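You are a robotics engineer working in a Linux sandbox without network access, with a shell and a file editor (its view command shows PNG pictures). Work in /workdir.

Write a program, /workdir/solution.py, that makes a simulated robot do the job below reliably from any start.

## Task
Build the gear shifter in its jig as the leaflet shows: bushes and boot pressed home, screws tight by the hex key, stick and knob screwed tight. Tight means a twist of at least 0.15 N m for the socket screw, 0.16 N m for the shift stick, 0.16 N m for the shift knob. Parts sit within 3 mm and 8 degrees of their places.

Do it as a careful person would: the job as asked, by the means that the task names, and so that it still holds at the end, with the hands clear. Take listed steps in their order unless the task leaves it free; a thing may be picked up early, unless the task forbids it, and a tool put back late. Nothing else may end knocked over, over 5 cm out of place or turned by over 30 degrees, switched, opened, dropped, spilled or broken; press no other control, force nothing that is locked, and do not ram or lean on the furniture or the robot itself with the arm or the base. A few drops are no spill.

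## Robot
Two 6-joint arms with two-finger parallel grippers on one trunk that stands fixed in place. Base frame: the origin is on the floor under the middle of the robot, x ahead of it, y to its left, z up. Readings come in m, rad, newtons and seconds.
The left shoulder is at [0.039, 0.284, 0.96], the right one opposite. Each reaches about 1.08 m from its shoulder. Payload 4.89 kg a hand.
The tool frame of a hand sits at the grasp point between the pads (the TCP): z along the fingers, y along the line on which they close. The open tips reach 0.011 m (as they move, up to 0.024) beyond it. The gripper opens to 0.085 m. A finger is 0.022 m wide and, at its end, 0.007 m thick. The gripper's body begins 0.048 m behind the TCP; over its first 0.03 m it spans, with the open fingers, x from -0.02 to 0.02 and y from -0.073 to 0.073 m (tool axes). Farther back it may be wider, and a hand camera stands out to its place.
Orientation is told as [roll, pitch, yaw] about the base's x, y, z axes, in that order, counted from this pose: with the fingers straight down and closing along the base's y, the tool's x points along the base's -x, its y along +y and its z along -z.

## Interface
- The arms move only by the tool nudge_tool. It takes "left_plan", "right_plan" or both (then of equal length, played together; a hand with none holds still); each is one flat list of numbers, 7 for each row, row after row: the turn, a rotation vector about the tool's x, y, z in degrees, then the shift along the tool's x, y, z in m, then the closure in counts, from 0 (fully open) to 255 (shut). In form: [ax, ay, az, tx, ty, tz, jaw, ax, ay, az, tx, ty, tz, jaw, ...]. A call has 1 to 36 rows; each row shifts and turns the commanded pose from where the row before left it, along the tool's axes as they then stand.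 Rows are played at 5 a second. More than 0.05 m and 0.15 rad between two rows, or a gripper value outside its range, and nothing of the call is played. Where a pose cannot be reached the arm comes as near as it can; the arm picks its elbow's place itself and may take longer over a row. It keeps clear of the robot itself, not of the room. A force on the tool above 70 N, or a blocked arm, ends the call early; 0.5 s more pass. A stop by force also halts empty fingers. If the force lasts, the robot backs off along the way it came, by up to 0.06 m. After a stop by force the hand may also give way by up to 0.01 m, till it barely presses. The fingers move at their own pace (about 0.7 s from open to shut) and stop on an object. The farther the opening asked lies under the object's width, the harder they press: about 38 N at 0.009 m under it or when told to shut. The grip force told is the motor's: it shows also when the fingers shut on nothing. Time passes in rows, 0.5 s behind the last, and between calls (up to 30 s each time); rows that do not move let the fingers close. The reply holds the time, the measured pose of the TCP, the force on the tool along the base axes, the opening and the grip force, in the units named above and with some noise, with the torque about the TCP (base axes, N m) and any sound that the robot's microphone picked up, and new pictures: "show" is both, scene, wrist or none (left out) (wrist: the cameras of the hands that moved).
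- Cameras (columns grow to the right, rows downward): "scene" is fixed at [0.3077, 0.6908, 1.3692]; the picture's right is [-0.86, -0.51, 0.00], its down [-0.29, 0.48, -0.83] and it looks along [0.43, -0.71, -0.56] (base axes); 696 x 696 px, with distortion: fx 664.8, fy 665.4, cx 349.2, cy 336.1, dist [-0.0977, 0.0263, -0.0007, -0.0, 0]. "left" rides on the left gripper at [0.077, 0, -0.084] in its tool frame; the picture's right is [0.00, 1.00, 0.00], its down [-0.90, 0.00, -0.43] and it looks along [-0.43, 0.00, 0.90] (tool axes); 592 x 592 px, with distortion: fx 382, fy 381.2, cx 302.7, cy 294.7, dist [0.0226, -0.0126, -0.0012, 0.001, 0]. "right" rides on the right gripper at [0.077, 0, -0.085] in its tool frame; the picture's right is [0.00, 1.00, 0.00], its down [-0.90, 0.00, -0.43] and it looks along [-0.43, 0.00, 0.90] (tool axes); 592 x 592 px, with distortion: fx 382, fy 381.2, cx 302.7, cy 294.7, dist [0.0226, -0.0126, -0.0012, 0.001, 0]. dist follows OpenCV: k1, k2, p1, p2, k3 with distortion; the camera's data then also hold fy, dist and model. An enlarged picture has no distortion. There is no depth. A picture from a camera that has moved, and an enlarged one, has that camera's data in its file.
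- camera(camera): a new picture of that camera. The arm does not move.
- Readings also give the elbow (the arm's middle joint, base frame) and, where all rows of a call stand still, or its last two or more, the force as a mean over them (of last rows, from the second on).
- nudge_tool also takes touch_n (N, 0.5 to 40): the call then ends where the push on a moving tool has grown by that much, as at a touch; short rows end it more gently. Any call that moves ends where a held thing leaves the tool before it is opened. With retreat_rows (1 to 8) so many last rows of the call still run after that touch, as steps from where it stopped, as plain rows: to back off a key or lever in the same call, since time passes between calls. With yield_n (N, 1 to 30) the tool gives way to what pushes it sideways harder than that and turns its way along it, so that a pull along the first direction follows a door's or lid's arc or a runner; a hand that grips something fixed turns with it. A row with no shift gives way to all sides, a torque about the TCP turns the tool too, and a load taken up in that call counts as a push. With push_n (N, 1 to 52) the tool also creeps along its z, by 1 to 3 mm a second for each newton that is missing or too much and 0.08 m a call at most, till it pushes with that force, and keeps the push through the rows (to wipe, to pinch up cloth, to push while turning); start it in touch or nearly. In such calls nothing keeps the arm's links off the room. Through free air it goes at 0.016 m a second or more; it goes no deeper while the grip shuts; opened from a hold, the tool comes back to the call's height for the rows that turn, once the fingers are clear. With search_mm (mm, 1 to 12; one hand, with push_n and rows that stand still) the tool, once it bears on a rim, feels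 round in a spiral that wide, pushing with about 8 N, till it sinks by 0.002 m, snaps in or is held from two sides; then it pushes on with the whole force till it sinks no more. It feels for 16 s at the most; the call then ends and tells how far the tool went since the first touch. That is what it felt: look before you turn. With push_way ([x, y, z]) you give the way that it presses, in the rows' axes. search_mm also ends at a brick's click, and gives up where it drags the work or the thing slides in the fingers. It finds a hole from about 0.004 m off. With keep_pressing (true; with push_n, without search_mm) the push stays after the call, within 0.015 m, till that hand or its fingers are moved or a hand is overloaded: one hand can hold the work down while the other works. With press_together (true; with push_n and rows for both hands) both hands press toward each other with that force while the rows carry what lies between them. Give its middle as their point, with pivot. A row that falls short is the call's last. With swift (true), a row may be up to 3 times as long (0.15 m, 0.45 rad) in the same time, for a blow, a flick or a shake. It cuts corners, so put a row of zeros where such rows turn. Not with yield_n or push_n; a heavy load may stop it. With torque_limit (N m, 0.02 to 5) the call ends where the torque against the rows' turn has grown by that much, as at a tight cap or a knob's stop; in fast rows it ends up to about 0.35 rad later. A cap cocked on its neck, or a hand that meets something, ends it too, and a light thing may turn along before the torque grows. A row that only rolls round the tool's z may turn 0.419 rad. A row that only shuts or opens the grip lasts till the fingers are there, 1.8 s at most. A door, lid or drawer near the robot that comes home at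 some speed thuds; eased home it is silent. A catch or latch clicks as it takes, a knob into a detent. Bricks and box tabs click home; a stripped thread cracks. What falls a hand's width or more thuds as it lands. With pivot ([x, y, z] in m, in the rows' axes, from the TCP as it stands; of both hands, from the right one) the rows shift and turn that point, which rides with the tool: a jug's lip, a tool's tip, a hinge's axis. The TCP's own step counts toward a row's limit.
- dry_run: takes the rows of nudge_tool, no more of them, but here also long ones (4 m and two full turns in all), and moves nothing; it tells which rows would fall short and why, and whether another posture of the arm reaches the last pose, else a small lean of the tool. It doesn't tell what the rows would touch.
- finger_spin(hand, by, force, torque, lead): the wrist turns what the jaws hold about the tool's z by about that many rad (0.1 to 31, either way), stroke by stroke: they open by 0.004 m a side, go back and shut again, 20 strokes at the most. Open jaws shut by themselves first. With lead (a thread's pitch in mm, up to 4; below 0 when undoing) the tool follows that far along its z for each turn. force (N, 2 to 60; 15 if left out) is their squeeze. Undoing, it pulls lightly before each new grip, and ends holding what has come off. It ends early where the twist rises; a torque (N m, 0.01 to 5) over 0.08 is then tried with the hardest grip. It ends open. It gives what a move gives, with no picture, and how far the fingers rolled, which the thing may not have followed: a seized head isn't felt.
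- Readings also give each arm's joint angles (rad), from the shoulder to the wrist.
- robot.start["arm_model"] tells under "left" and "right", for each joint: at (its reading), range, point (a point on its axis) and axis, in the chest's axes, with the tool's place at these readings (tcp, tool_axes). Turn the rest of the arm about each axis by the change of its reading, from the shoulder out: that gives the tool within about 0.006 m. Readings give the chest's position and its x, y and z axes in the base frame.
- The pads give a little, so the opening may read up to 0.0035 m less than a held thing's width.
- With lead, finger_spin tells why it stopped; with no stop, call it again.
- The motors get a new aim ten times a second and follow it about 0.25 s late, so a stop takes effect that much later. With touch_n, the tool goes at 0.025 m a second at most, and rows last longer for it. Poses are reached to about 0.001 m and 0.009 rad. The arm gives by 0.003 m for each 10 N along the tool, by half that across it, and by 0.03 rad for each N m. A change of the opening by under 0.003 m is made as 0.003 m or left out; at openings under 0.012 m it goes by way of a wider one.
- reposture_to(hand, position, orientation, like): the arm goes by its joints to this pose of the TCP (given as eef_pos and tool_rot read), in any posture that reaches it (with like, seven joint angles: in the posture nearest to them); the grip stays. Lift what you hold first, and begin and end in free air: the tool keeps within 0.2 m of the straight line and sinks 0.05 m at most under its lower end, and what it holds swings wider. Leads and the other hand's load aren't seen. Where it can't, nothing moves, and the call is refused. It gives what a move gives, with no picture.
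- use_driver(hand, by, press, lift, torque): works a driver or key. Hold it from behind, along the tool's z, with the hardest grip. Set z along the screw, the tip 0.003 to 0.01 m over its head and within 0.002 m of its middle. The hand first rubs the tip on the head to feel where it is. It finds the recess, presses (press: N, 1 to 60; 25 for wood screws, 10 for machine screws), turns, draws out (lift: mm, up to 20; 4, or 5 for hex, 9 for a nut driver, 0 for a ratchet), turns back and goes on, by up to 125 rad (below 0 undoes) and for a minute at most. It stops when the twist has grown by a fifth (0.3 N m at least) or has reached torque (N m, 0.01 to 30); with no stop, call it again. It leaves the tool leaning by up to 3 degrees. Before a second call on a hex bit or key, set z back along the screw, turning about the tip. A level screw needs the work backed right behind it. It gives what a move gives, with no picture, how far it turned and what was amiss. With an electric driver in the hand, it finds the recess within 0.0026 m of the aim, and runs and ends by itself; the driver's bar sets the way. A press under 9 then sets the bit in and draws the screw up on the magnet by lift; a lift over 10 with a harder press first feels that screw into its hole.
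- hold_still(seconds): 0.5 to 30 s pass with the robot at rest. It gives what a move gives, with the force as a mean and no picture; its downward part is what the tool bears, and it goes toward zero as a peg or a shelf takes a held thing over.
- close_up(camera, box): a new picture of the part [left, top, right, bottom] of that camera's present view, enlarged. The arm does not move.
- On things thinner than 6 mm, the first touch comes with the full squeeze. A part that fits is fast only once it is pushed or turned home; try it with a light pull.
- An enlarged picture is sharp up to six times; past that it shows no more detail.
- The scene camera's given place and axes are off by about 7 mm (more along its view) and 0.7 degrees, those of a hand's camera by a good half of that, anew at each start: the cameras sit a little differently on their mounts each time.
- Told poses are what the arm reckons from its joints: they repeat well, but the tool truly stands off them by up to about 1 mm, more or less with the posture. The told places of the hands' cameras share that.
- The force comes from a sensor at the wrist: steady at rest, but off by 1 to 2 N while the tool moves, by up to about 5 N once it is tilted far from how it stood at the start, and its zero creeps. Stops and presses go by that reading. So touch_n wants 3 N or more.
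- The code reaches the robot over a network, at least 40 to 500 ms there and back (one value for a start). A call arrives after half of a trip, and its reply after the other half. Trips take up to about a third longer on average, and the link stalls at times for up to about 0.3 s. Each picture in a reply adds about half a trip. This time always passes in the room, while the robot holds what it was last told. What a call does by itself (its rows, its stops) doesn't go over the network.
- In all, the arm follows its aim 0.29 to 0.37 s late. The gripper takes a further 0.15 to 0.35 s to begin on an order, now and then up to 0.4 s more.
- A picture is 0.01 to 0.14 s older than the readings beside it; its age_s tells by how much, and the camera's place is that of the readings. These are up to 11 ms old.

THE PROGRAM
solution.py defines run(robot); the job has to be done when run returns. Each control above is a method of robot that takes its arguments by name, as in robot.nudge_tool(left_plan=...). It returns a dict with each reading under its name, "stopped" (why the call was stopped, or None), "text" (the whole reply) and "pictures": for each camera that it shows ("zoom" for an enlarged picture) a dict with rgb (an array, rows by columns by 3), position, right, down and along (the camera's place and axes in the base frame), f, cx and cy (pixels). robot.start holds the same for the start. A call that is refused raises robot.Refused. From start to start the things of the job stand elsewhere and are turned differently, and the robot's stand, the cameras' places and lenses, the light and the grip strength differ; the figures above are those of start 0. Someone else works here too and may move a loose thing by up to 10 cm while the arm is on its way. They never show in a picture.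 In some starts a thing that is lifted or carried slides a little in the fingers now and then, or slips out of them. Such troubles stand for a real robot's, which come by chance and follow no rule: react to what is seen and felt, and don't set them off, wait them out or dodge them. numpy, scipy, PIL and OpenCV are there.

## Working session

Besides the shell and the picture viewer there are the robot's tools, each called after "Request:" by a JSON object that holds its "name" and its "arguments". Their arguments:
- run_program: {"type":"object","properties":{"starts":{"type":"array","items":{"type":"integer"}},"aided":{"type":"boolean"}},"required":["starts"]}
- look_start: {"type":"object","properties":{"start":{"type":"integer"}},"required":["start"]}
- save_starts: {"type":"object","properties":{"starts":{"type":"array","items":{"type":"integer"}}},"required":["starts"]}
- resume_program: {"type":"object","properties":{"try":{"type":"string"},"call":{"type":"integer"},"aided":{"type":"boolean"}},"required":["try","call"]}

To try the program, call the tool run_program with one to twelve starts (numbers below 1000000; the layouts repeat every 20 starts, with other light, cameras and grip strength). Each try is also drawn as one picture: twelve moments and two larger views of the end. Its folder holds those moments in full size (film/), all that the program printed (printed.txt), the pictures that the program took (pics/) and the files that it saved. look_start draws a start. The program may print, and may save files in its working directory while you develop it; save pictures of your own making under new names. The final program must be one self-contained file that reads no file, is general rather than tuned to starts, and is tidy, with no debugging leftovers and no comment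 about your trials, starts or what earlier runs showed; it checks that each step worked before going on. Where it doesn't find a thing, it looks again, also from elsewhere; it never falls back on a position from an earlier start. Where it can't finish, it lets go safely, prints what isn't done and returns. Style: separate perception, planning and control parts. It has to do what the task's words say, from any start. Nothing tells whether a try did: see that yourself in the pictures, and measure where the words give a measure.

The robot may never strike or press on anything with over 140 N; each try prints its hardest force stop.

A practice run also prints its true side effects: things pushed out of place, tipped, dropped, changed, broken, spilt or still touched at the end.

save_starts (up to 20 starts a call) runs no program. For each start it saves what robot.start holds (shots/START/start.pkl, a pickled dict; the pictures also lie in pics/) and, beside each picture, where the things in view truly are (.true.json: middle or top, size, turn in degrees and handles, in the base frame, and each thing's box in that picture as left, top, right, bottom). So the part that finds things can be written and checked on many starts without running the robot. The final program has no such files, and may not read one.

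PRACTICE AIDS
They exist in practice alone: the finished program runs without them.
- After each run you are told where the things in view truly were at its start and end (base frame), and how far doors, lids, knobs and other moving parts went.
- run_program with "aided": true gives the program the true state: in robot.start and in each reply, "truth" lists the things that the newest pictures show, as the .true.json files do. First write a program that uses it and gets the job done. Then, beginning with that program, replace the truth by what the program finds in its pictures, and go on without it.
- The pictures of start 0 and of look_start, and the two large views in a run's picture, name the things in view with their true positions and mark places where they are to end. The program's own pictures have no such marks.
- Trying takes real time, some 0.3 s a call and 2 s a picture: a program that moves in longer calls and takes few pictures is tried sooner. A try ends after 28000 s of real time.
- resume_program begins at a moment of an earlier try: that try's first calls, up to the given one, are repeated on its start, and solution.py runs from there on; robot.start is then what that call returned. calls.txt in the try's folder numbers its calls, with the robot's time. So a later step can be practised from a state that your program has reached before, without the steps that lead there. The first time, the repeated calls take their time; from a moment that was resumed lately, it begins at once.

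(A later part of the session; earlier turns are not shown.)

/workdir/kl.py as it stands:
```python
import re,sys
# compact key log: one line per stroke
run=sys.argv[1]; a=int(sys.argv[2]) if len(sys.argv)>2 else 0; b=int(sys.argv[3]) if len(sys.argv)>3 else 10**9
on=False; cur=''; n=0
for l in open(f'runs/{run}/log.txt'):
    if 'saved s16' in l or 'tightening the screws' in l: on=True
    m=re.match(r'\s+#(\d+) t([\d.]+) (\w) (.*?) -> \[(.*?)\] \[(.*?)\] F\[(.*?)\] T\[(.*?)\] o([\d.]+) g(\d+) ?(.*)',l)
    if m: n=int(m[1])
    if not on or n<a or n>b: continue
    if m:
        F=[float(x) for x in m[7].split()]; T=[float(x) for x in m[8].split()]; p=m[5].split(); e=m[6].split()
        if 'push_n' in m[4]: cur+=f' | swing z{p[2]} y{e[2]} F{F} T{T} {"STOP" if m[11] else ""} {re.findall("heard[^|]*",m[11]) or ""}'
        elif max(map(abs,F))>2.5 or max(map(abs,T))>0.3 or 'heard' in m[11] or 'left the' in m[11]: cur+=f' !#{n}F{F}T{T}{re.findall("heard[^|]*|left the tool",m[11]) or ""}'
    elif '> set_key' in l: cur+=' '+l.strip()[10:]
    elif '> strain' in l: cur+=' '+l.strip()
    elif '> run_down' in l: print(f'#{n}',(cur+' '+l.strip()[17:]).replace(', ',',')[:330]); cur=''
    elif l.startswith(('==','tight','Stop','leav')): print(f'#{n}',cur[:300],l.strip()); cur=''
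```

View /workdir/runs/020_start21/film.png

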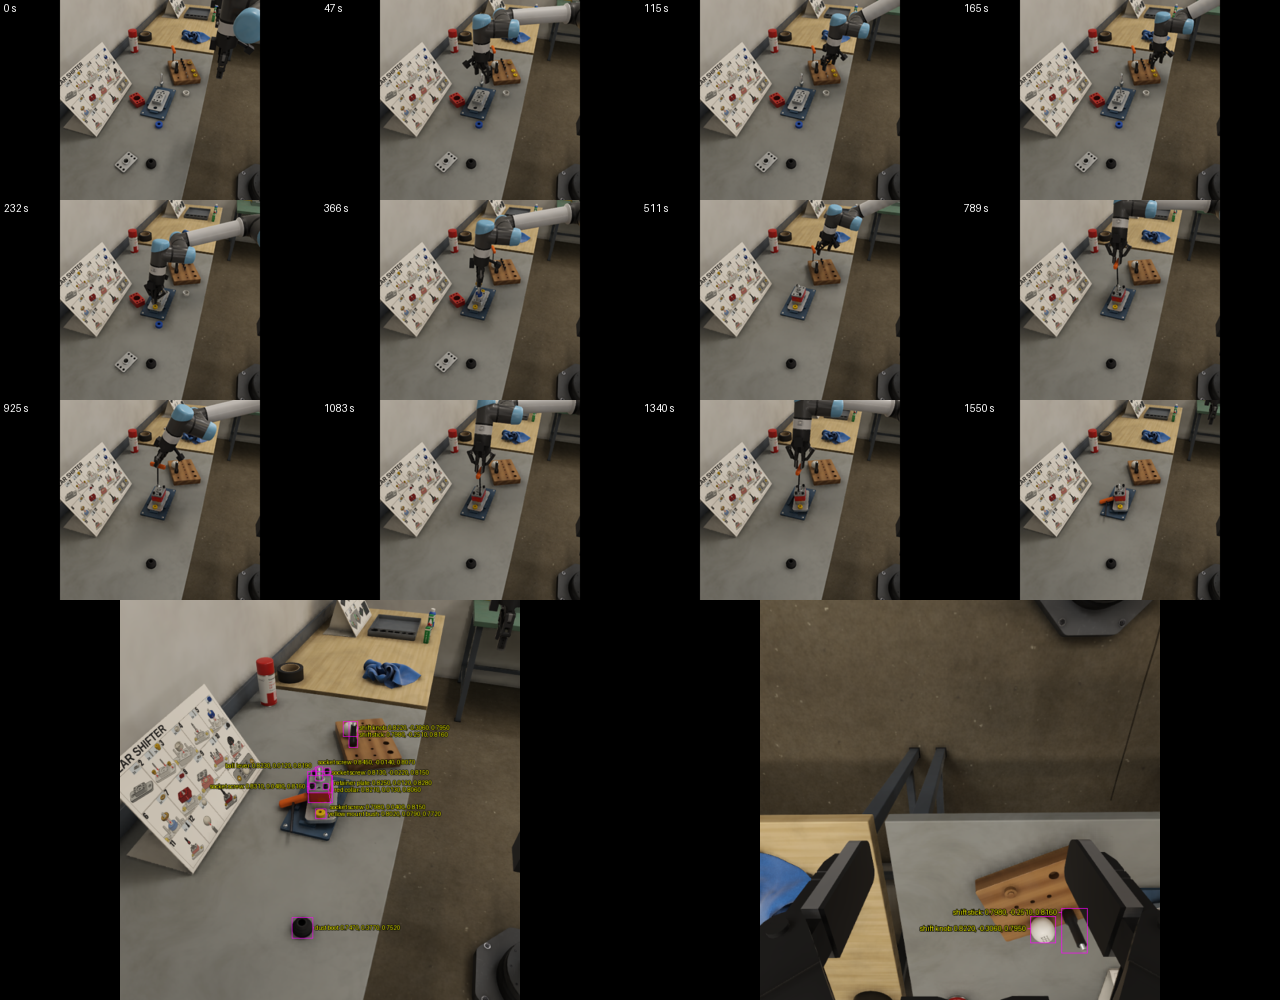

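```bash
cd /workdir && for s in 22 26; do echo "=== $s"; python3 kl.py 020_start$s | cut -c1-260 | head -62; done
```

```text
=== 22
#268  == saved s16 {'what': 'fitting the screw'} at call 269 t 638 cpu 55 rss 299 clock 10:53
#287  depth 4.8 lean -10.4 | swing z970. y-40.2 F[-2.7,0.1,3.0] T[0.21,-0.06,0.04]   turned 70 left 5.2
#295  depth 4.4 lean -10.4 | swing z969.5 y-39.9 F[-1.1,-1.0,2.5] T[0.12,-0.17,0.05]   turned 123 left 4.7
#303  depth 4.7 lean -10.8 | swing z969.2 y-39.9 F[-0.2,0.1,0.3] T[0.3,-0.34,0.06]   turned 123 left 4.3
#312  depth 4.3 lean -10.6 | swing z968.9 y-40. F[-1.2,-0.5,2.9] T[0.1,-0.13,0.02]   turned 123 left 3.9
#318  depth 4.5 lean -10.9 | swing z968.5 y-39.9 F[-0.5,-0.1,0.8] T[0.07,-0.13,0.04]   turned 123 left 3.4
#324  depth 4.2 lean -11.0 | swing z968. y-40. F[-0.1,1.3,2.3] T[0.43,-0.26,0.05]   turned 123 left 3.0
#333  depth 4.8 lean -10.7 | swing z967.7 y-40.1 F[-3.2,1.0,0.9] T[0.25,0.09,0.04]   turned 123 left 2.6
#342  depth 4.3 lean -11.0 | swing z967.1 y-39.8 F[-0.3,0.6,2.3] T[0.18,-0.21,0.04]   turned 123 left 2.2
#349  depth 4.6 lean -11.3 | swing z966.7 y-39.8 F[-2.7,0.3,3.0] T[0.19,-0.07,0.04]   turned 123 left 1.7
#357  !#353F[-0.1,-1.4,3.3]T[0.11,0.08,0.03] !#354F[1.5,-2.0,4.9]T[0.17,-0.18,0.01] !#355F[1.7,-2.0,4.0]T[0.19,-0.22,0.0] depth -5.5 lean -11.0 | swing z971.8 y-39.7 F[-1.4,0.6,2.4] T[0.39,-0.11,0.04]   turned 123 left 1.3
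#366  !#361F[-0.4,-2.3,4.8]T[0.05,0.18,0.02] !#362F[-1.0,-2.3,5.4]T[0.08,0.32,0.03] !#363F[-1.1,-2.3,5.4]T[0.09,0.29,0.02] !#364F[-1.6,-2.3,5.0]T[0.14,0.29,0.03] depth -6.0 lean -11.3 | swing z976.5 y-40. F[-1.1,-0.7,2.5] T[0.09,-0.15,0.02]   turned 123 left 0
#382  depth 1.9 lean -9.9 | swing z972.7 y-40. F[-0.4,-0.7,1.9] T[0.32,-0.3,0.04]   turned 80 left 0.6
#388  depth 4.7 lean -10.3 | swing z971.1 y-40.2 F[-0.7,0.8,2.3] T[0.63,-0.13,0.04]   turned 123 left 0.2
#397  depth 4.7 lean -10.4 | swing z970.8 y-39.9 F[-1.4,0.7,-0.1] T[0.44,-0.06,0.07]   turned 123 left 0.0
#412  depth 4.4 lean -10.4 | swing z970.6 y56.4 F[0.0,-1.6,0.1] T[0.17,-0.1,0.03] STOP  !#410F[0.0,-1.1,-0.3]T[0.34,0.09,0.35] !#411F[-1.1,-1.9,-0.2]T[0.24,0.16,0.34] !#412F[-1.3,-0.5,-3.3]T[0.3,0.05,0.03] > strain 0.35 turned 27 left 0.0
#422  !#421F[-0.9,-0.7,-1.4]T[0.31,0.13,0.01] depth 2.4 lean -10.7 | swing z975.6 y-29.6 F[-3.1,0.7,3.4] T[0.34,-0.04,0.06]   turned 90 left 5.1
#428  !#427F[-0.4,-1.3,-0.5]T[0.31,0.01,0.0] depth 6.7 lean -10.6 | swing z975.1 y-30.2 F[-1.0,-1.1,1.4] T[0.28,-0.18,0.05]   turned 124 left 4.7
#435  depth 4.2 lean -10.8 | swing z974.7 y-29.9 F[-2.8,0.2,2.5] T[0.33,0.11,0.03]   turned 123 left 4.2
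#442  depth 5.0 lean -11.0 | swing z974.4 y-29.5 F[-3.2,-0.3,2.4] T[0.38,0.08,0.06]   turned 123 left 3.8
#449  depth 4.0 lean -11.0 | swing z973.9 y-29.6 F[-2.4,1.1,2.0] T[0.52,-0.08,0.05]   turned 123 left 3.4
#457  depth 4.7 lean -11.1 | swing z973.4 y-29.8 F[-0.9,-1.9,0.6] T[0.19,-0.16,0.06]   turned 123 left 3.0
#463  depth 4.3 lean -11.4 | swing z973. y-29.6 F[-1.4,-0.9,2.7] T[0.13,-0.15,0.05]   turned 123 left 2.5
#472  depth 4.4 lean -11.3 | swing z972.7 y-29.7 F[-1.5,-0.3,2.4] T[0.17,-0.02,0.04]   turned 123 left 2.1
#479  depth 4.6 lean -11.2 | swing z972.4 y-29.6 F[-1.1,-1.8,0.5] T[0.23,-0.17,0.07]   turned 123 left 1.7
#486  depth 4.6 lean -11.5 | swing z971.9 y-29.7 F[-3.1,-0.2,0.4] T[0.37,0.07,0.07]   turned 123 left 1.2
#494  depth 4.3 lean -11.4 | swing z971.5 y-29.3 F[-0.8,-1.6,0.4] T[0.17,-0.21,0.1]   turned 123 left 0.8
#503  !#498F[0.2,-2.2,-1.6]T[0.32,-0.01,0.0] depth 4.0 lean -11.7 | swing z971.1 y-29.2 F[0.0,0.1,2.3] T[0.33,-0.25,0.19]   turned 123 left 0.4
#512  !#504F[0.3,-1.5,-16.0]T[0.43,-0.3,0.16] !#507F[-1.4,-1.4,15.3]T[0.35,0.41,0.03] !#508F[-2.7,-0.4,15.3]T[0.45,0.35,0.02] !#509F[-2.4,-0.6,15.6]T[0.51,0.35,0.01] !#510F[-2.1,-0.6,15.2]T[0.53,0.44,0.02] depth -11.1 lean -12.4 | swing z979. y-29.6 F[-2.0,-1.
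#521  !#517F[-0.1,-2.8,2.7]T[0.02,-0.11,0.01] !#518F[0.3,-3.5,3.2]T[0.05,-0.13,0.0] !#519F[0.9,-3.4,2.9]T[0.09,-0.16,0.0] depth -3.3 lean -10.8 | swing z979.2 y-29.8 F[-1.4,-2.2,3.4] T[0.08,-0.19,0.09]   turned 123 left 0.0
#536  depth -0.7 lean -10.8 | swing z979.3 y-29.6 F[-0.7,-1.9,3.1] T[0.08,-0.26,0.04]   turned 80 left 0.0
#545  depth -0.4 lean -10.9 | swing z979.2 y-29.5 F[-1.0,-2.2,2.0] T[0.03,-0.35,0.07]   turned 80 left 0.0
#556  depth -0.0 lean -10.9 | swing z979.2 y-29.5 F[-1.6,-2.3,2.8] T[0.07,-0.12,0.04]   turned 80 left 0.0
#563  depth -0.2 lean -11.4 | swing z979. y-29.5 F[-0.8,-2.1,3.2] T[0.11,-0.17,0.06]   turned 80 left 0.0
#575  depth -0.0 lean -10.9 | swing z979. y-29.9 F[-0.1,-2.2,3.1] T[-0.04,-0.31,0.04]   turned 80 left 0.0
#584  depth -0.1 lean -11.3 | swing z979.2 y-29.5 F[-0.9,-1.5,2.4] T[0.04,-0.23,0.05]   turned 80 left 0.0
#594  depth -0.4 lean -11.3 | swing z979.2 y-39.7 F[-1.1,-2.0,2.9] T[0.11,-0.34,0.05]   turned 90 left 0.0
#601  depth -0.3 lean -11.0 | swing z978.9 y-39.6 F[-1.5,-1.7,2.7] T[0.09,-0.26,0.04]   turned 80 left 0.0
#614  !#602F[-2.0,-1.2,-1.5]T[0.12,-0.35,0.03] depth -0.7 lean -11.1 | swing z979. y-39.6 F[-0.8,-1.0,2.6] T[0.21,-0.33,0.05]   turned 80 left 0.0
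#623  depth -0.4 lean -11.5 | swing z979.2 y-39.9 F[-1.0,-1.7,0.8] T[0.15,-0.27,0.06]   turned 80 left 0.0
#636  depth -0.6 lean -11.3 | swing z979. y-40. F[-1.6,-1.9,2.8] T[0.05,-0.19,0.09]   turned 80 left 0.0
#644  depth -0.3 lean -11.5 | swing z979.3 y-39.8 F[-1.3,-1.1,0.2] T[0.11,-0.28,0.04]   turned 80 left 0.0
#655  depth -0.0 lean -11.7 | swing z979.5 y-39.8 F[-1.0,-1.1,1.1] T[0.1,-0.22,0.06]   turned 80 left 0.0
#662  depth -0.3 lean -11.5 | swing z979.1 y-40. F[-1.4,-1.6,0.2] T[0.06,-0.26,0.05]   turned 80 left 0.0
#673  depth -0.7 lean -11.6 | swing z979.5 y-40.2 F[-1.5,-0.4,2.3] T[-0.03,-0.11,0.03]   turned 80 left 0.0
#681  depth -0.7 lean -11.7 | swing z979.3 y-39.8 F[-1.3,-1.5,3.4] T[0.03,-0.24,0.08]   turned 80 left 0.0
#691  depth -0.3 lean -11.8 | swing z979.3 y-40. F[-1.6,-1.2,3.9] T[0.09,-0.23,0.05]   turned 80 left 0.0
#698  depth -0.7 lean -12.1 | swing z979.1 y-39.9 F[-0.4,-0.9,3.7] T[0.08,-0.2,0.04]   turned 80 left 0.0
#708  depth -0.4 lean -11.8 | swing z979.3 y-39.9 F[-0.8,-1.1,3.3] T[-0.05,-0.12,0.02]   turned 80 left 0.0
#714  depth -0.4 lean -11.7 | swing z979.4 y-39.9 F[-1.6,-1.0,5.5] T[-0.04,-0.13,0.02]   turned 80 left 0.0
#727  depth -0.7 lean -11.8 | swing z979.3 y-39.7 F[-1.5,-1.6,4.1] T[-0.07,-0.13,0.04]   turned 80 left 0.0
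#733  depth -0.5 lean -12.0 | swing z979.4 y-39.9 F[0.2,-1.4,3.6] T[-0.02,-0.29,0.02]   turned 80 left 0.0
#743  depth -0.4 lean -12.1 | swing z979.2 y-39.7 F[-1.6,-1.3,3.3] T[0.15,-0.17,0.07]   turned 80 left 0.0
#750  depth -0.7 lean -12.1 | swing z979.1 y-39.9 F[-0.9,-1.6,2.5] T[0.13,-0.19,0.04]   turned 80 left 0.0
#760  depth -0.7 lean -12.1 | swing z979.6 y-40.1 F[-1.4,-2.2,4.5] T[-0.01,-0.12,0.07]   turned 80 left 0.0
#769  depth -0.5 lean -12.0 | swing z979.6 y-39.9 F[-1.2,-0.7,2.0] T[0.11,-0.31,0.07]   turned 80 left 0.0
#781  depth -0.7 lean -12.3 | swing z979.7 y-39.6 F[-1.0,-1.1,1.0] T[0.09,-0.17,0.06]   turned 80 left 0.0
#788  depth -0.4 lean -12.1 | swing z979.3 y-39.8 F[-1.6,-1.6,3.9] T[0.1,-0.22,0.07]   turned 80 left 0.0
#803  depth -0.1 lean -9.8 | swing z985.4 y-39.9 F[-0.3,-1.7,1.3] T[0.15,-0.09,0.06]   turned 80 left 0.0
#810  depth 0.1 lean -9.6 | swing z985.4 y-39.9 F[-0.8,-1.4,3.7] T[0.0,-0.24,0.06]   turned 80 left 0.0
#821  depth -0.1 lean -9.5 | swing z985.5 y-39.4 F[-0.9,-2.3,2.9] T[0.04,-0.11,0.05]   turned 80 left 0.0
#828  depth -0.5 lean -10.0 | swing z985.6 y-39.5 F[-0.9,-1.2,1.0] T[0.08,-0.14,0.06]   turned 80 left 0.0
=== 26
#274  == saved s16 {'what': 'fitting the screw'} at call 275 t 720 cpu 51 rss 298 clock 10:55
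#303  depth 5.0 lean -34.8 | swing z970.8 y8.1 F[-0.2,-1.1,0.8] T[0.02,-0.02,0.03] STOP  > strain 0.16 turned 31 left 5.3
#329  depth 2.9 lean -35.4 | swing z970.6 y38.7 F[0.1,-0.2,0.3] T[-0.01,-0.05,-0.06] STOP  > strain 0.21 turned 50 left 5.1
#357  !#337F[-0.9,2.8,1.8]T[0.04,0.09,-0.09] depth 5.6 lean -35.5 | swing z970.5 y34.4 F[-0.5,0.0,0.1] T[0.06,-0.05,-0.06] STOP  !#353F[-1.8,-0.7,-0.6]T[0.32,0.03,0.21] !#355F[-1.5,-0.4,-0.4]T[0.31,0.14,0.18] !#357F[-2.7,0.2,-0.8]T[0.33,0.1,0.2] > strain 0.20 
#386  depth 4.6 lean -35.7 | swing z970.1 y41.3 F[0.1,0.6,0.8] T[0.01,-0.01,-0.1] STOP  !#374F[-1.6,-0.1,-2.8]T[0.22,0.12,0.06] !#378F[-2.3,1.0,0.1]T[0.34,0.2,0.11] !#382F[-2.8,0.6,-0.8]T[0.31,0.22,0.15] !#383F[-2.9,-0.3,-3.3]T[0.33,0.18,0.21] !#385F[-2.3,-0.8
#413  depth 4.2 lean -35.9 | swing z969.9 y29.8 F[-0.7,-1.0,1.3] T[-0.05,-0.11,-0.06] STOP  !#404F[-2.8,0.5,-0.1]T[0.34,0.24,0.12] !#406F[-1.4,-0.3,-2.9]T[0.3,0.14,0.14] !#407F[-2.9,-0.4,-1.9]T[0.33,0.2,0.21] !#409F[-2.6,-0.6,-0.4]T[0.36,0.16,0.21] !#411F[-3.0
#442  depth 5.1 lean -36.7 | swing z969.6 y39.6 F[-0.7,-0.6,1.3] T[-0.12,-0.08,-0.12] STOP  !#431F[-1.6,-0.2,0.0]T[0.31,0.1,0.14] !#432F[-2.4,-0.1,-1.1]T[0.31,0.1,0.13] !#434F[-2.4,-0.1,-2.7]T[0.31,0.24,0.15] !#435F[-1.7,-0.6,-0.4]T[0.32,0.14,0.18] !#437F[-2.8
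#472  depth 4.2 lean -37.2 | swing z969.1 y41.8 F[-1.2,0.5,1.7] T[-0.09,-0.03,-0.17] STOP  !#467F[-2.4,0.3,-0.2]T[0.37,0.23,0.16] !#472F[-2.9,0.3,-0.8]T[0.34,0.18,0.21] > strain 0.17 turned 46 left 4.3
#497  !#474F[-0.9,1.8,0.6]T[-0.34,-0.02,-0.17] !#476F[-0.8,1.3,1.1]T[-0.33,-0.01,-0.15] depth 5.0 lean -37.5 | swing z968.9 y32.8 F[-1.3,0.5,0.7] T[-0.01,0.02,-0.13] STOP  !#490F[-2.7,0.2,-0.5]T[0.24,0.25,0.12] !#492F[-2.6,0.2,-0.6]T[0.36,0.17,0.2] !#493F[-2.6
#526  !#501F[-0.7,1.3,0.8]T[-0.33,0.0,-0.13] !#502F[-0.8,2.0,0.2]T[-0.35,-0.03,-0.15] !#504F[-0.5,1.5,0.4]T[-0.31,0.0,-0.13] !#505F[-0.7,3.1,1.5]T[-0.02,-0.01,-0.13] depth 4.7 lean -38.7 | swing z968.3 y41.2 F[0.0,0.8,0.8] T[-0.09,0.04,-0.11] STOP  !#513F[-2.0
#553  !#530F[-1.0,1.7,1.8]T[-0.33,-0.05,-0.14] !#531F[-0.3,1.0,1.4]T[-0.44,-0.03,-0.12] !#532F[-0.9,1.3,2.0]T[-0.37,-0.08,-0.17] depth 2.2 lean -38.0 | swing z970.4 y39.4 F[-0.5,-1.2,0.3] T[-0.15,-0.01,-0.11] STOP  !#543F[-2.7,0.3,-0.1]T[0.36,0.23,0.14] !#545F
#586  !#555F[-0.5,1.4,1.0]T[-0.33,0.02,-0.14] !#557F[-0.8,0.9,1.4]T[-0.32,-0.02,-0.16] !#558F[-0.9,1.0,1.6]T[-0.35,-0.03,-0.16] !#559F[-0.9,-0.6,2.2]T[-0.6,-0.04,-0.18] !#560F[-1.4,0.3,1.9]T[-0.48,0.03,-0.18] depth -2.0 lean -39.0 | swing z974. y58.2 F[-0.6,-0
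#612  !#588F[-0.2,1.4,1.5]T[-0.37,0.06,-0.1] !#590F[-0.5,1.3,4.1]T[-0.35,0.0,-0.14] !#591F[0.0,1.7,3.1]T[-0.32,0.02,-0.12] depth -2.6 lean -40.0 | swing z975. y41.4 F[-0.3,-0.1,1.0] T[-0.11,0.06,-0.1] STOP  > strain 0.21 turned 45 left 3.5
#642  !#614F[-1.0,1.5,1.0]T[-0.34,-0.03,-0.18] !#616F[-0.8,1.6,1.2]T[-0.39,0.01,-0.15] !#617F[-0.6,1.7,2.4]T[-0.37,-0.01,-0.14] !#618F[-0.4,1.7,0.8]T[-0.33,0.05,-0.1] !#620F[-0.9,1.2,1.2]T[-0.34,-0.02,-0.15] !#621F[-0.5,1.6,2.2]T[-0.36,-0.01,-0.13] depth 1.1 l
#662  depth 0.7 lean -38.9 | swing z973.4 y13.6 F[-0.3,-1.3,0.5] T[-0.05,-0.04,-0.02] STOP  !#658F[-2.3,0.3,0.7]T[0.36,0.12,0.15] !#659F[-1.6,0.0,2.3]T[0.31,0.08,0.16] !#661F[-1.5,0.8,0.7]T[0.43,0.07,0.19] !#662F[-2.4,0.7,0.8]T[0.32,0.21,0.15] > strain 0.17 tu
#690  !#664F[-1.1,1.7,0.9]T[-0.36,-0.05,-0.19] !#666F[-1.3,1.6,1.0]T[-0.37,-0.09,-0.19] !#667F[-0.4,1.7,1.9]T[-0.35,0.05,-0.11] depth 1.4 lean -39.9 | swing z974. y18.2 F[-0.1,-0.2,0.4] T[0.05,-0.06,-0.01] STOP  !#682F[-1.3,-0.3,-0.1]T[0.33,0.07,0.17] !#685F[-
#707  depth 1.0 lean -39.3 | swing z970.9 y1.1 F[-0.8,-0.6,1.4] T[0.04,-0.05,0.03] STOP  !#700F[-1.8,0.1,-2.9]T[0.23,0.1,0.1] > strain 0.17 turned 43 left 3.0
#732  !#709F[-1.1,1.8,0.6]T[-0.33,-0.03,-0.17] !#711F[-0.7,2.5,0.4]T[-0.41,-0.01,-0.17] !#712F[-0.5,2.3,1.4]T[-0.36,0.0,-0.14] depth 4.2 lean -39.8 | swing z970.8 y36.7 F[-1.0,-0.2,0.1] T[-0.14,-0.14,-0.16] STOP  !#722F[-1.7,-0.1,-2.6]T[0.19,0.06,0.07] !#726F[
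#758  !#734F[-1.0,1.9,0.5]T[-0.35,-0.02,-0.17] !#736F[-1.2,2.1,1.0]T[-0.41,-0.05,-0.18] !#737F[-1.4,2.2,1.0]T[-0.42,-0.07,-0.21] !#738F[-1.0,1.7,0.6]T[-0.33,-0.02,-0.19] !#739F[-1.2,1.8,0.7]T[-0.35,-0.06,-0.21] !#740F[-0.8,1.7,2.0]T[-0.35,0.01,-0.15] depth 4.5
#778  !#760F[-0.9,2.0,0.8]T[-0.4,-0.03,-0.17] !#762F[-1.8,2.0,1.0]T[-0.41,-0.12,-0.25] !#763F[-1.8,2.1,1.0]T[-0.42,-0.12,-0.25] !#764F[-1.6,1.6,0.7]T[-0.34,-0.09,-0.24] !#765F[-1.5,2.1,0.2]T[-0.33,-0.08,-0.24] !#766F[-0.7,2.3,1.9]T[-0.37,-0.06,-0.18] depth 5.1
#809  !#780F[-1.0,2.0,1.0]T[-0.4,-0.03,-0.18] !#782F[-1.8,1.8,1.1]T[-0.39,-0.11,-0.25] !#783F[-1.3,2.3,2.0]T[-0.38,-0.08,-0.2] !#784F[-1.4,1.9,1.0]T[-0.38,-0.07,-0.24] !#786F[-2.0,2.2,1.4]T[-0.47,-0.12,-0.27] !#787F[-1.3,2.0,1.8]T[-0.41,-0.06,-0.22] depth 4.7 
#835  !#811F[-1.1,1.9,0.8]T[-0.35,-0.04,-0.21] !#813F[-1.3,1.9,1.0]T[-0.41,-0.05,-0.23] !#814F[-1.3,2.1,1.3]T[-0.45,-0.05,-0.22] !#815F[-1.8,2.0,2.7]T[-0.39,-0.16,-0.26] depth 4.9 lean -40.4 | swing z975.1 y33.4 F[-1.1,0.2,0.7] T[-0.12,-0.11,-0.18] STOP  !#824
#865  !#837F[-1.8,2.1,1.3]T[-0.44,-0.12,-0.27] !#839F[-1.5,2.1,0.8]T[-0.4,-0.07,-0.25] !#840F[-1.5,1.8,1.2]T[-0.41,-0.07,-0.24] !#841F[-1.1,1.5,0.7]T[-0.31,-0.03,-0.18] !#842F[-1.3,1.9,0.3]T[-0.34,-0.06,-0.24] !#843F[-1.9,2.2,2.0]T[-0.4,-0.07,-0.27] depth 4.0 
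#891  !#867F[-1.5,2.3,0.4]T[-0.38,-0.07,-0.23] !#869F[-1.4,2.2,0.5]T[-0.37,-0.06,-0.22] !#870F[-1.2,2.4,2.3]T[-0.41,-0.1,-0.23] depth 4.7 lean -41.3 | swing z974.6 y39.4 F[-0.6,1.2,0.2] T[0.04,-0.16,-0.17] STOP  !#880F[-2.6,0.5,0.3]T[0.19,0.1,0.04] !#881F[-3.2
#919  !#893F[-1.3,2.2,0.6]T[-0.39,-0.07,-0.23] !#895F[-1.6,2.1,1.3]T[-0.44,-0.09,-0.24] !#896F[-1.5,1.8,1.4]T[-0.4,-0.08,-0.22] !#897F[-1.4,2.1,0.8]T[-0.39,-0.09,-0.23] !#898F[-1.8,2.1,0.7]T[-0.39,-0.11,-0.27] !#899F[-1.6,1.8,1.9]T[-0.33,-0.09,-0.22] depth 5.1
#945  !#921F[-1.8,1.5,0.7]T[-0.31,-0.08,-0.29] !#923F[-2.1,2.1,1.0]T[-0.42,-0.13,-0.29] !#924F[-1.7,2.2,0.7]T[-0.39,-0.1,-0.26] !#925F[-1.8,1.7,1.9]T[-0.34,-0.08,-0.25] depth 4.0 lean -42.1 | swing z973.7 y33.9 F[-1.3,-0.2,0.9] T[-0.06,-0.07,-0.14] STOP  !#931
#974  !#947F[-1.2,2.1,0.7]T[-0.37,-0.02,-0.22] !#949F[-1.9,2.0,0.7]T[-0.37,-0.12,-0.28] !#950F[-1.9,1.6,0.8]T[-0.35,-0.12,-0.27] !#951F[-2.0,1.8,0.8]T[-0.38,-0.13,-0.29] !#952F[-1.9,2.1,0.4]T[-0.36,-0.13,-0.3] !#953F[-1.3,2.3,2.7]T[-0.33,-0.08,-0.26] depth 4.7
#1005  !#976F[-1.3,1.4,0.7]T[-0.32,-0.04,-0.23] !#978F[-1.1,2.3,6.8]T[-0.28,-0.08,-0.22] !#979F[-2.3,2.9,6.6]T[-0.25,0.02,-0.23] !#980F[-2.2,2.5,6.8]T[-0.25,-0.01,-0.22] !#981F[-2.6,2.6,7.1]T[-0.22,0.06,-0.23] !#982F[-2.1,1.5,2.2]T[-0.36,-0.14,-0.28] depth -5.
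#1030  !#1007F[-1.1,1.5,1.3]T[-0.37,-0.03,-0.18] !#1009F[-1.7,1.0,8.8]T[-0.36,0.0,-0.19] depth -6.0 lean -41.3 | swing z984. y34.6 F[-1.3,-1.2,1.2] T[-0.04,-0.07,-0.08] STOP  !#1027F[-2.0,-1.4,3.3]T[0.21,-0.12,0.26] !#1028F[-1.7,-0.6,2.7]T[0.17,-0.08,0.21] !#1
#1056  !#1038F[-1.5,1.6,1.5]T[-0.41,-0.1,-0.22] !#1039F[-1.9,1.5,2.6]T[-0.4,-0.13,-0.25] depth 1.6 lean -39.3 | swing z979.9 y-4.8 F[-1.4,-1.8,-0.1] T[0.09,-0.1,0.15] STOP  !#1052F[-2.8,-0.3,-2.8]T[0.28,0.08,0.2] !#1054F[-2.9,-0.6,0.4]T[0.32,0.07,0.26] !#1055F
#1080  !#1058F[-1.3,1.4,1.0]T[-0.33,-0.08,-0.2] !#1060F[-1.5,1.7,1.1]T[-0.39,-0.09,-0.21] !#1061F[-1.2,1.4,1.3]T[-0.37,-0.07,-0.19] !#1062F[-1.3,1.7,1.0]T[-0.37,-0.06,-0.21] !#1063F[-1.4,1.3,1.2]T[-0.34,-0.08,-0.23] !#1064F[-1.0,1.1,2.2]T[-0.34,-0.07,-0.18] de
#1081  tightening the screws: a screw binds before it is home
#1124  !#1086F[-1.4,0.7,2.9]T[-0.29,-0.03,-0.21] depth 6.8 lean -37.5 !#1096F[-2.0,1.1,8.1]T[-0.12,0.0,-0.21] !#1112F[-0.9,0.6,2.7]T[-0.28,-0.05,-0.2] depth 5.5 lean -41.2 | swing z964.9 y-4.1 F[-1.3,-1.9,1.3] T[0.15,-0.13,0.17] STOP  !#1122F[-1.3,-2.2,0.3]T[0
#1125  tightening the screws: a screw binds before it is home
#1177  !#1130F[-1.5,-0.4,2.6]T[-0.16,-0.02,-0.2] depth 7.3 lean -40.0 !#1140F[-1.7,1.6,7.9]T[-0.06,0.01,-0.21] !#1157F[-1.2,0.2,2.6]T[-0.18,-0.04,-0.13] !#1162F[-1.2,-0.2,3.2]T[-0.16,-0.06,-0.13] !#1166F[-1.3,0.4,2.9]T[-0.25,-0.08,-0.15] depth 4.7 lean -31.3 |
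#1203  !#1184F[-1.2,0.0,2.7]T[-0.17,-0.11,-0.13] depth 4.5 lean -31.0 | swing z966.7 y21.7 F[-0.6,-1.0,1.9] T[0.09,-0.03,0.04] STOP  !#1189F[-2.0,-0.5,0.6]T[0.34,0.13,0.15] !#1191F[-2.2,-0.7,0.9]T[0.36,0.13,0.18] !#1192F[-1.4,-2.1,1.2]T[0.36,-0.05,0.23] !#1193
#1223  depth 4.6 lean -31.1 | swing z966.6 y30.9 F[-1.4,-0.7,1.8] T[0.07,-0.01,-0.04] STOP  !#1218F[-3.1,-0.5,0.4]T[0.4,0.16,0.23] !#1219F[-3.8,-0.5,0.4]T[0.45,0.19,0.29] !#1221F[-2.5,-0.9,0.3]T[0.39,0.03,0.33] !#1222F[-2.1,-0.7,1.1]T[0.44,0.14,0.28] !#1223F[-
#1224  tightening the screws: a screw binds before it is home
#1280  !#1229F[-0.6,0.1,2.8]T[-0.15,0.0,-0.09] !#1233F[-1.1,0.3,3.0]T[-0.19,-0.03,-0.13] depth 7.4 lean -30.7 !#1239F[-1.7,0.7,7.9]T[-0.03,0.02,-0.12] !#1255F[-1.0,0.2,2.6]T[-0.21,-0.01,-0.12] !#1256F[-1.2,-0.2,3.0]T[-0.18,-0.02,-0.15] !#1265F[-1.0,-0.3,2.7]T[
#1281  tightening the screws: a screw binds before it is home
#1340  depth 7.0 lean -29.7 !#1297F[-2.6,0.1,8.1]T[-0.08,0.03,-0.13] !#1301F[2.1,-0.6,-0.9]T[0.09,0.31,-0.02] !#1319F[-1.4,-0.2,2.8]T[0.01,0.0,-0.07] depth 4.9 lean -30.4 | swing z966.5 y38.1 F[-1.3,-1.5,0.2] T[0.05,0.02,-0.01] STOP  !#1331F[-1.9,-1.1,3.1]T[0.
#1357  !#1349F[-1.6,-0.1,2.8]T[-0.09,-0.13,-0.14] depth 4.5 lean -30.0 | swing z971.5 y-0.3 F[-1.3,-2.6,3.4] T[-0.01,0.07,0.11]   turned 10 left 5.4
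#1367  depth 4.4 lean -30.2 | swing z971.3 y1.7 F[-1.0,-1.8,2.0] T[0.22,-0.12,0.14] STOP  !#1366F[-2.0,-0.4,0.3]T[0.33,0.06,0.15] > strain 0.13 turned 61 left 5.2
#1381  depth 4.3 lean -30.3 | swing z970.9 y11.6 F[-1.4,-1.8,1.7] T[0.1,-0.05,0.06] STOP  > strain 0.16 turned 47 left 5.0
#1389  depth 5.1 lean -30.0 | swing z971. y0. F[-1.4,-1.9,5.3] T[0.18,-0.13,0.13]   turned 60 left 4.8
#1396  depth 3.9 lean -30.1 | swing z970.9 y-0.3 F[-1.1,-3.2,5.1] T[-0.08,-0.01,0.12]   turned 63 left 4.6
#1407  depth 4.4 lean -30.3 | swing z970.7 y9.5 F[-0.2,-2.0,1.8] T[0.18,-0.08,0.11] STOP  > strain 0.17 turned 53 left 4.4
#1419  depth 4.5 lean -30.2 | swing z970.8 y-0.1 F[-1.0,-1.3,1.1] T[0.21,-0.06,0.13] STOP  > strain 0.16 turned 58 left 4.2
#1430  depth 4.1 lean -30.6 | swing z970.3 y9.9 F[-1.0,-0.9,2.4] T[0.12,-0.05,0.04] STOP  !#1428F[-1.9,-0.9,0.7]T[0.37,0.1,0.15] > strain 0.17 turned 47 left 4.0
#1437  depth 4.6 lean -30.3 | swing z970.1 y-0.1 F[0.1,-2.3,4.7] T[0.05,-0.27,0.12]   turned 59 left 3.8
#1458  !#1441F[-1.4,-1.6,5.5]T[-0.12,0.11,-0.05] !#1442F[-2.2,-0.2,5.6]T[-0.14,0.12,-0.09] !#1443F[-2.0,-0.3,5.5]T[-0.09,0.13,-0.07] !#1444F[-1.6,0.8,5.3]T[0.07,0.14,-0.09] depth -4.7 lean -32.4 | swing z979.3 y38.7 F[-0.6,-0.9,2.5] T[-0.08,-0.01,-0.05] STOP  
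#1468  !#1462F[-1.1,-0.6,4.6]T[-0.06,0.05,-0.07] !#1463F[-1.8,-1.1,5.1]T[-0.13,0.06,-0.1] !#1464F[-1.5,-0.6,5.0]T[-0.16,0.06,-0.1] depth -4.7 lean -31.9 | swing z979.4 y-0.2 F[-1.2,-1.2,1.2] T[0.2,0.0,0.14] STOP  > strain 0.08 turned 60 left 3.5
#1482  depth 2.2 lean -30.6 | swing z978.2 y-0.3 F[0.3,-0.9,3.6] T[0.23,-0.11,0.11]   turned 18 left 3.5
#1490  depth 4.6 lean -30.6 | swing z974.6 y0.1 F[0.3,-2.1,3.5] T[0.09,-0.18,0.12]   turned 20 left 3.4
#1502  !#1496F[-0.6,0.2,2.6]T[-0.16,0.0,-0.09] depth 4.5 lean -30.7 | swing z974.3 y10.4 F[-1.0,-1.3,1.6] T[0.13,-0.03,0.06] STOP  > strain 0.15 turned 52 left 3.2
#1512  !#1507F[-0.9,0.7,3.0]T[-0.1,0.01,-0.1] depth 4.8 lean -31.0 | swing z974.1 y7.5 F[-0.5,-0.6,2.0] T[0.15,-0.04,0.07] STOP  > strain 0.14 turned 52 left 3.0
#1523  !#1517F[-0.7,0.3,2.7]T[-0.09,0.04,-0.08] depth 4.4 lean -30.9 | swing z974.1 y10.4 F[-0.4,-1.0,1.9] T[0.15,0.02,0.06] STOP  > strain 0.16 turned 50 left 2.9
#1535  depth 4.5 lean -30.9 | swing z974.1 y4.6 F[-0.8,-1.3,1.7] T[0.07,-0.1,0.08] STOP  > strain 0.16 turned 55 left 2.7
#1551  depth 4.4 lean -31.0 | swing z974. y18.8 F[-1.4,-1.8,1.3] T[0.17,-0.04,0.08] STOP  !#1550F[-1.9,-0.9,0.5]T[0.31,0.1,0.14] > strain 0.16 turned 38 left 2.5
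#1564  depth 4.6 lean -31.2 | swing z973.6 y7.4 F[-0.4,-1.1,2.2] T[0.13,0.04,0.08] STOP  > strain 0.16 turned 52 left 2.4
#1575  depth 4.0 lean -31.4 | swing z973.2 y10.6 F[-0.8,-0.7,1.9] T[0.12,-0.01,0.05] STOP  > strain 0.16 turned 49 left 2.2
#1587  !#1581F[-0.3,1.2,2.8]T[-0.11,0.06,-0.1] depth 4.4 lean -31.7 | swing z973.4 y11.1 F[-0.5,-1.0,2.3] T[0.11,0.01,0.05] STOP  > strain 0.14 turned 48 left 2.0
```

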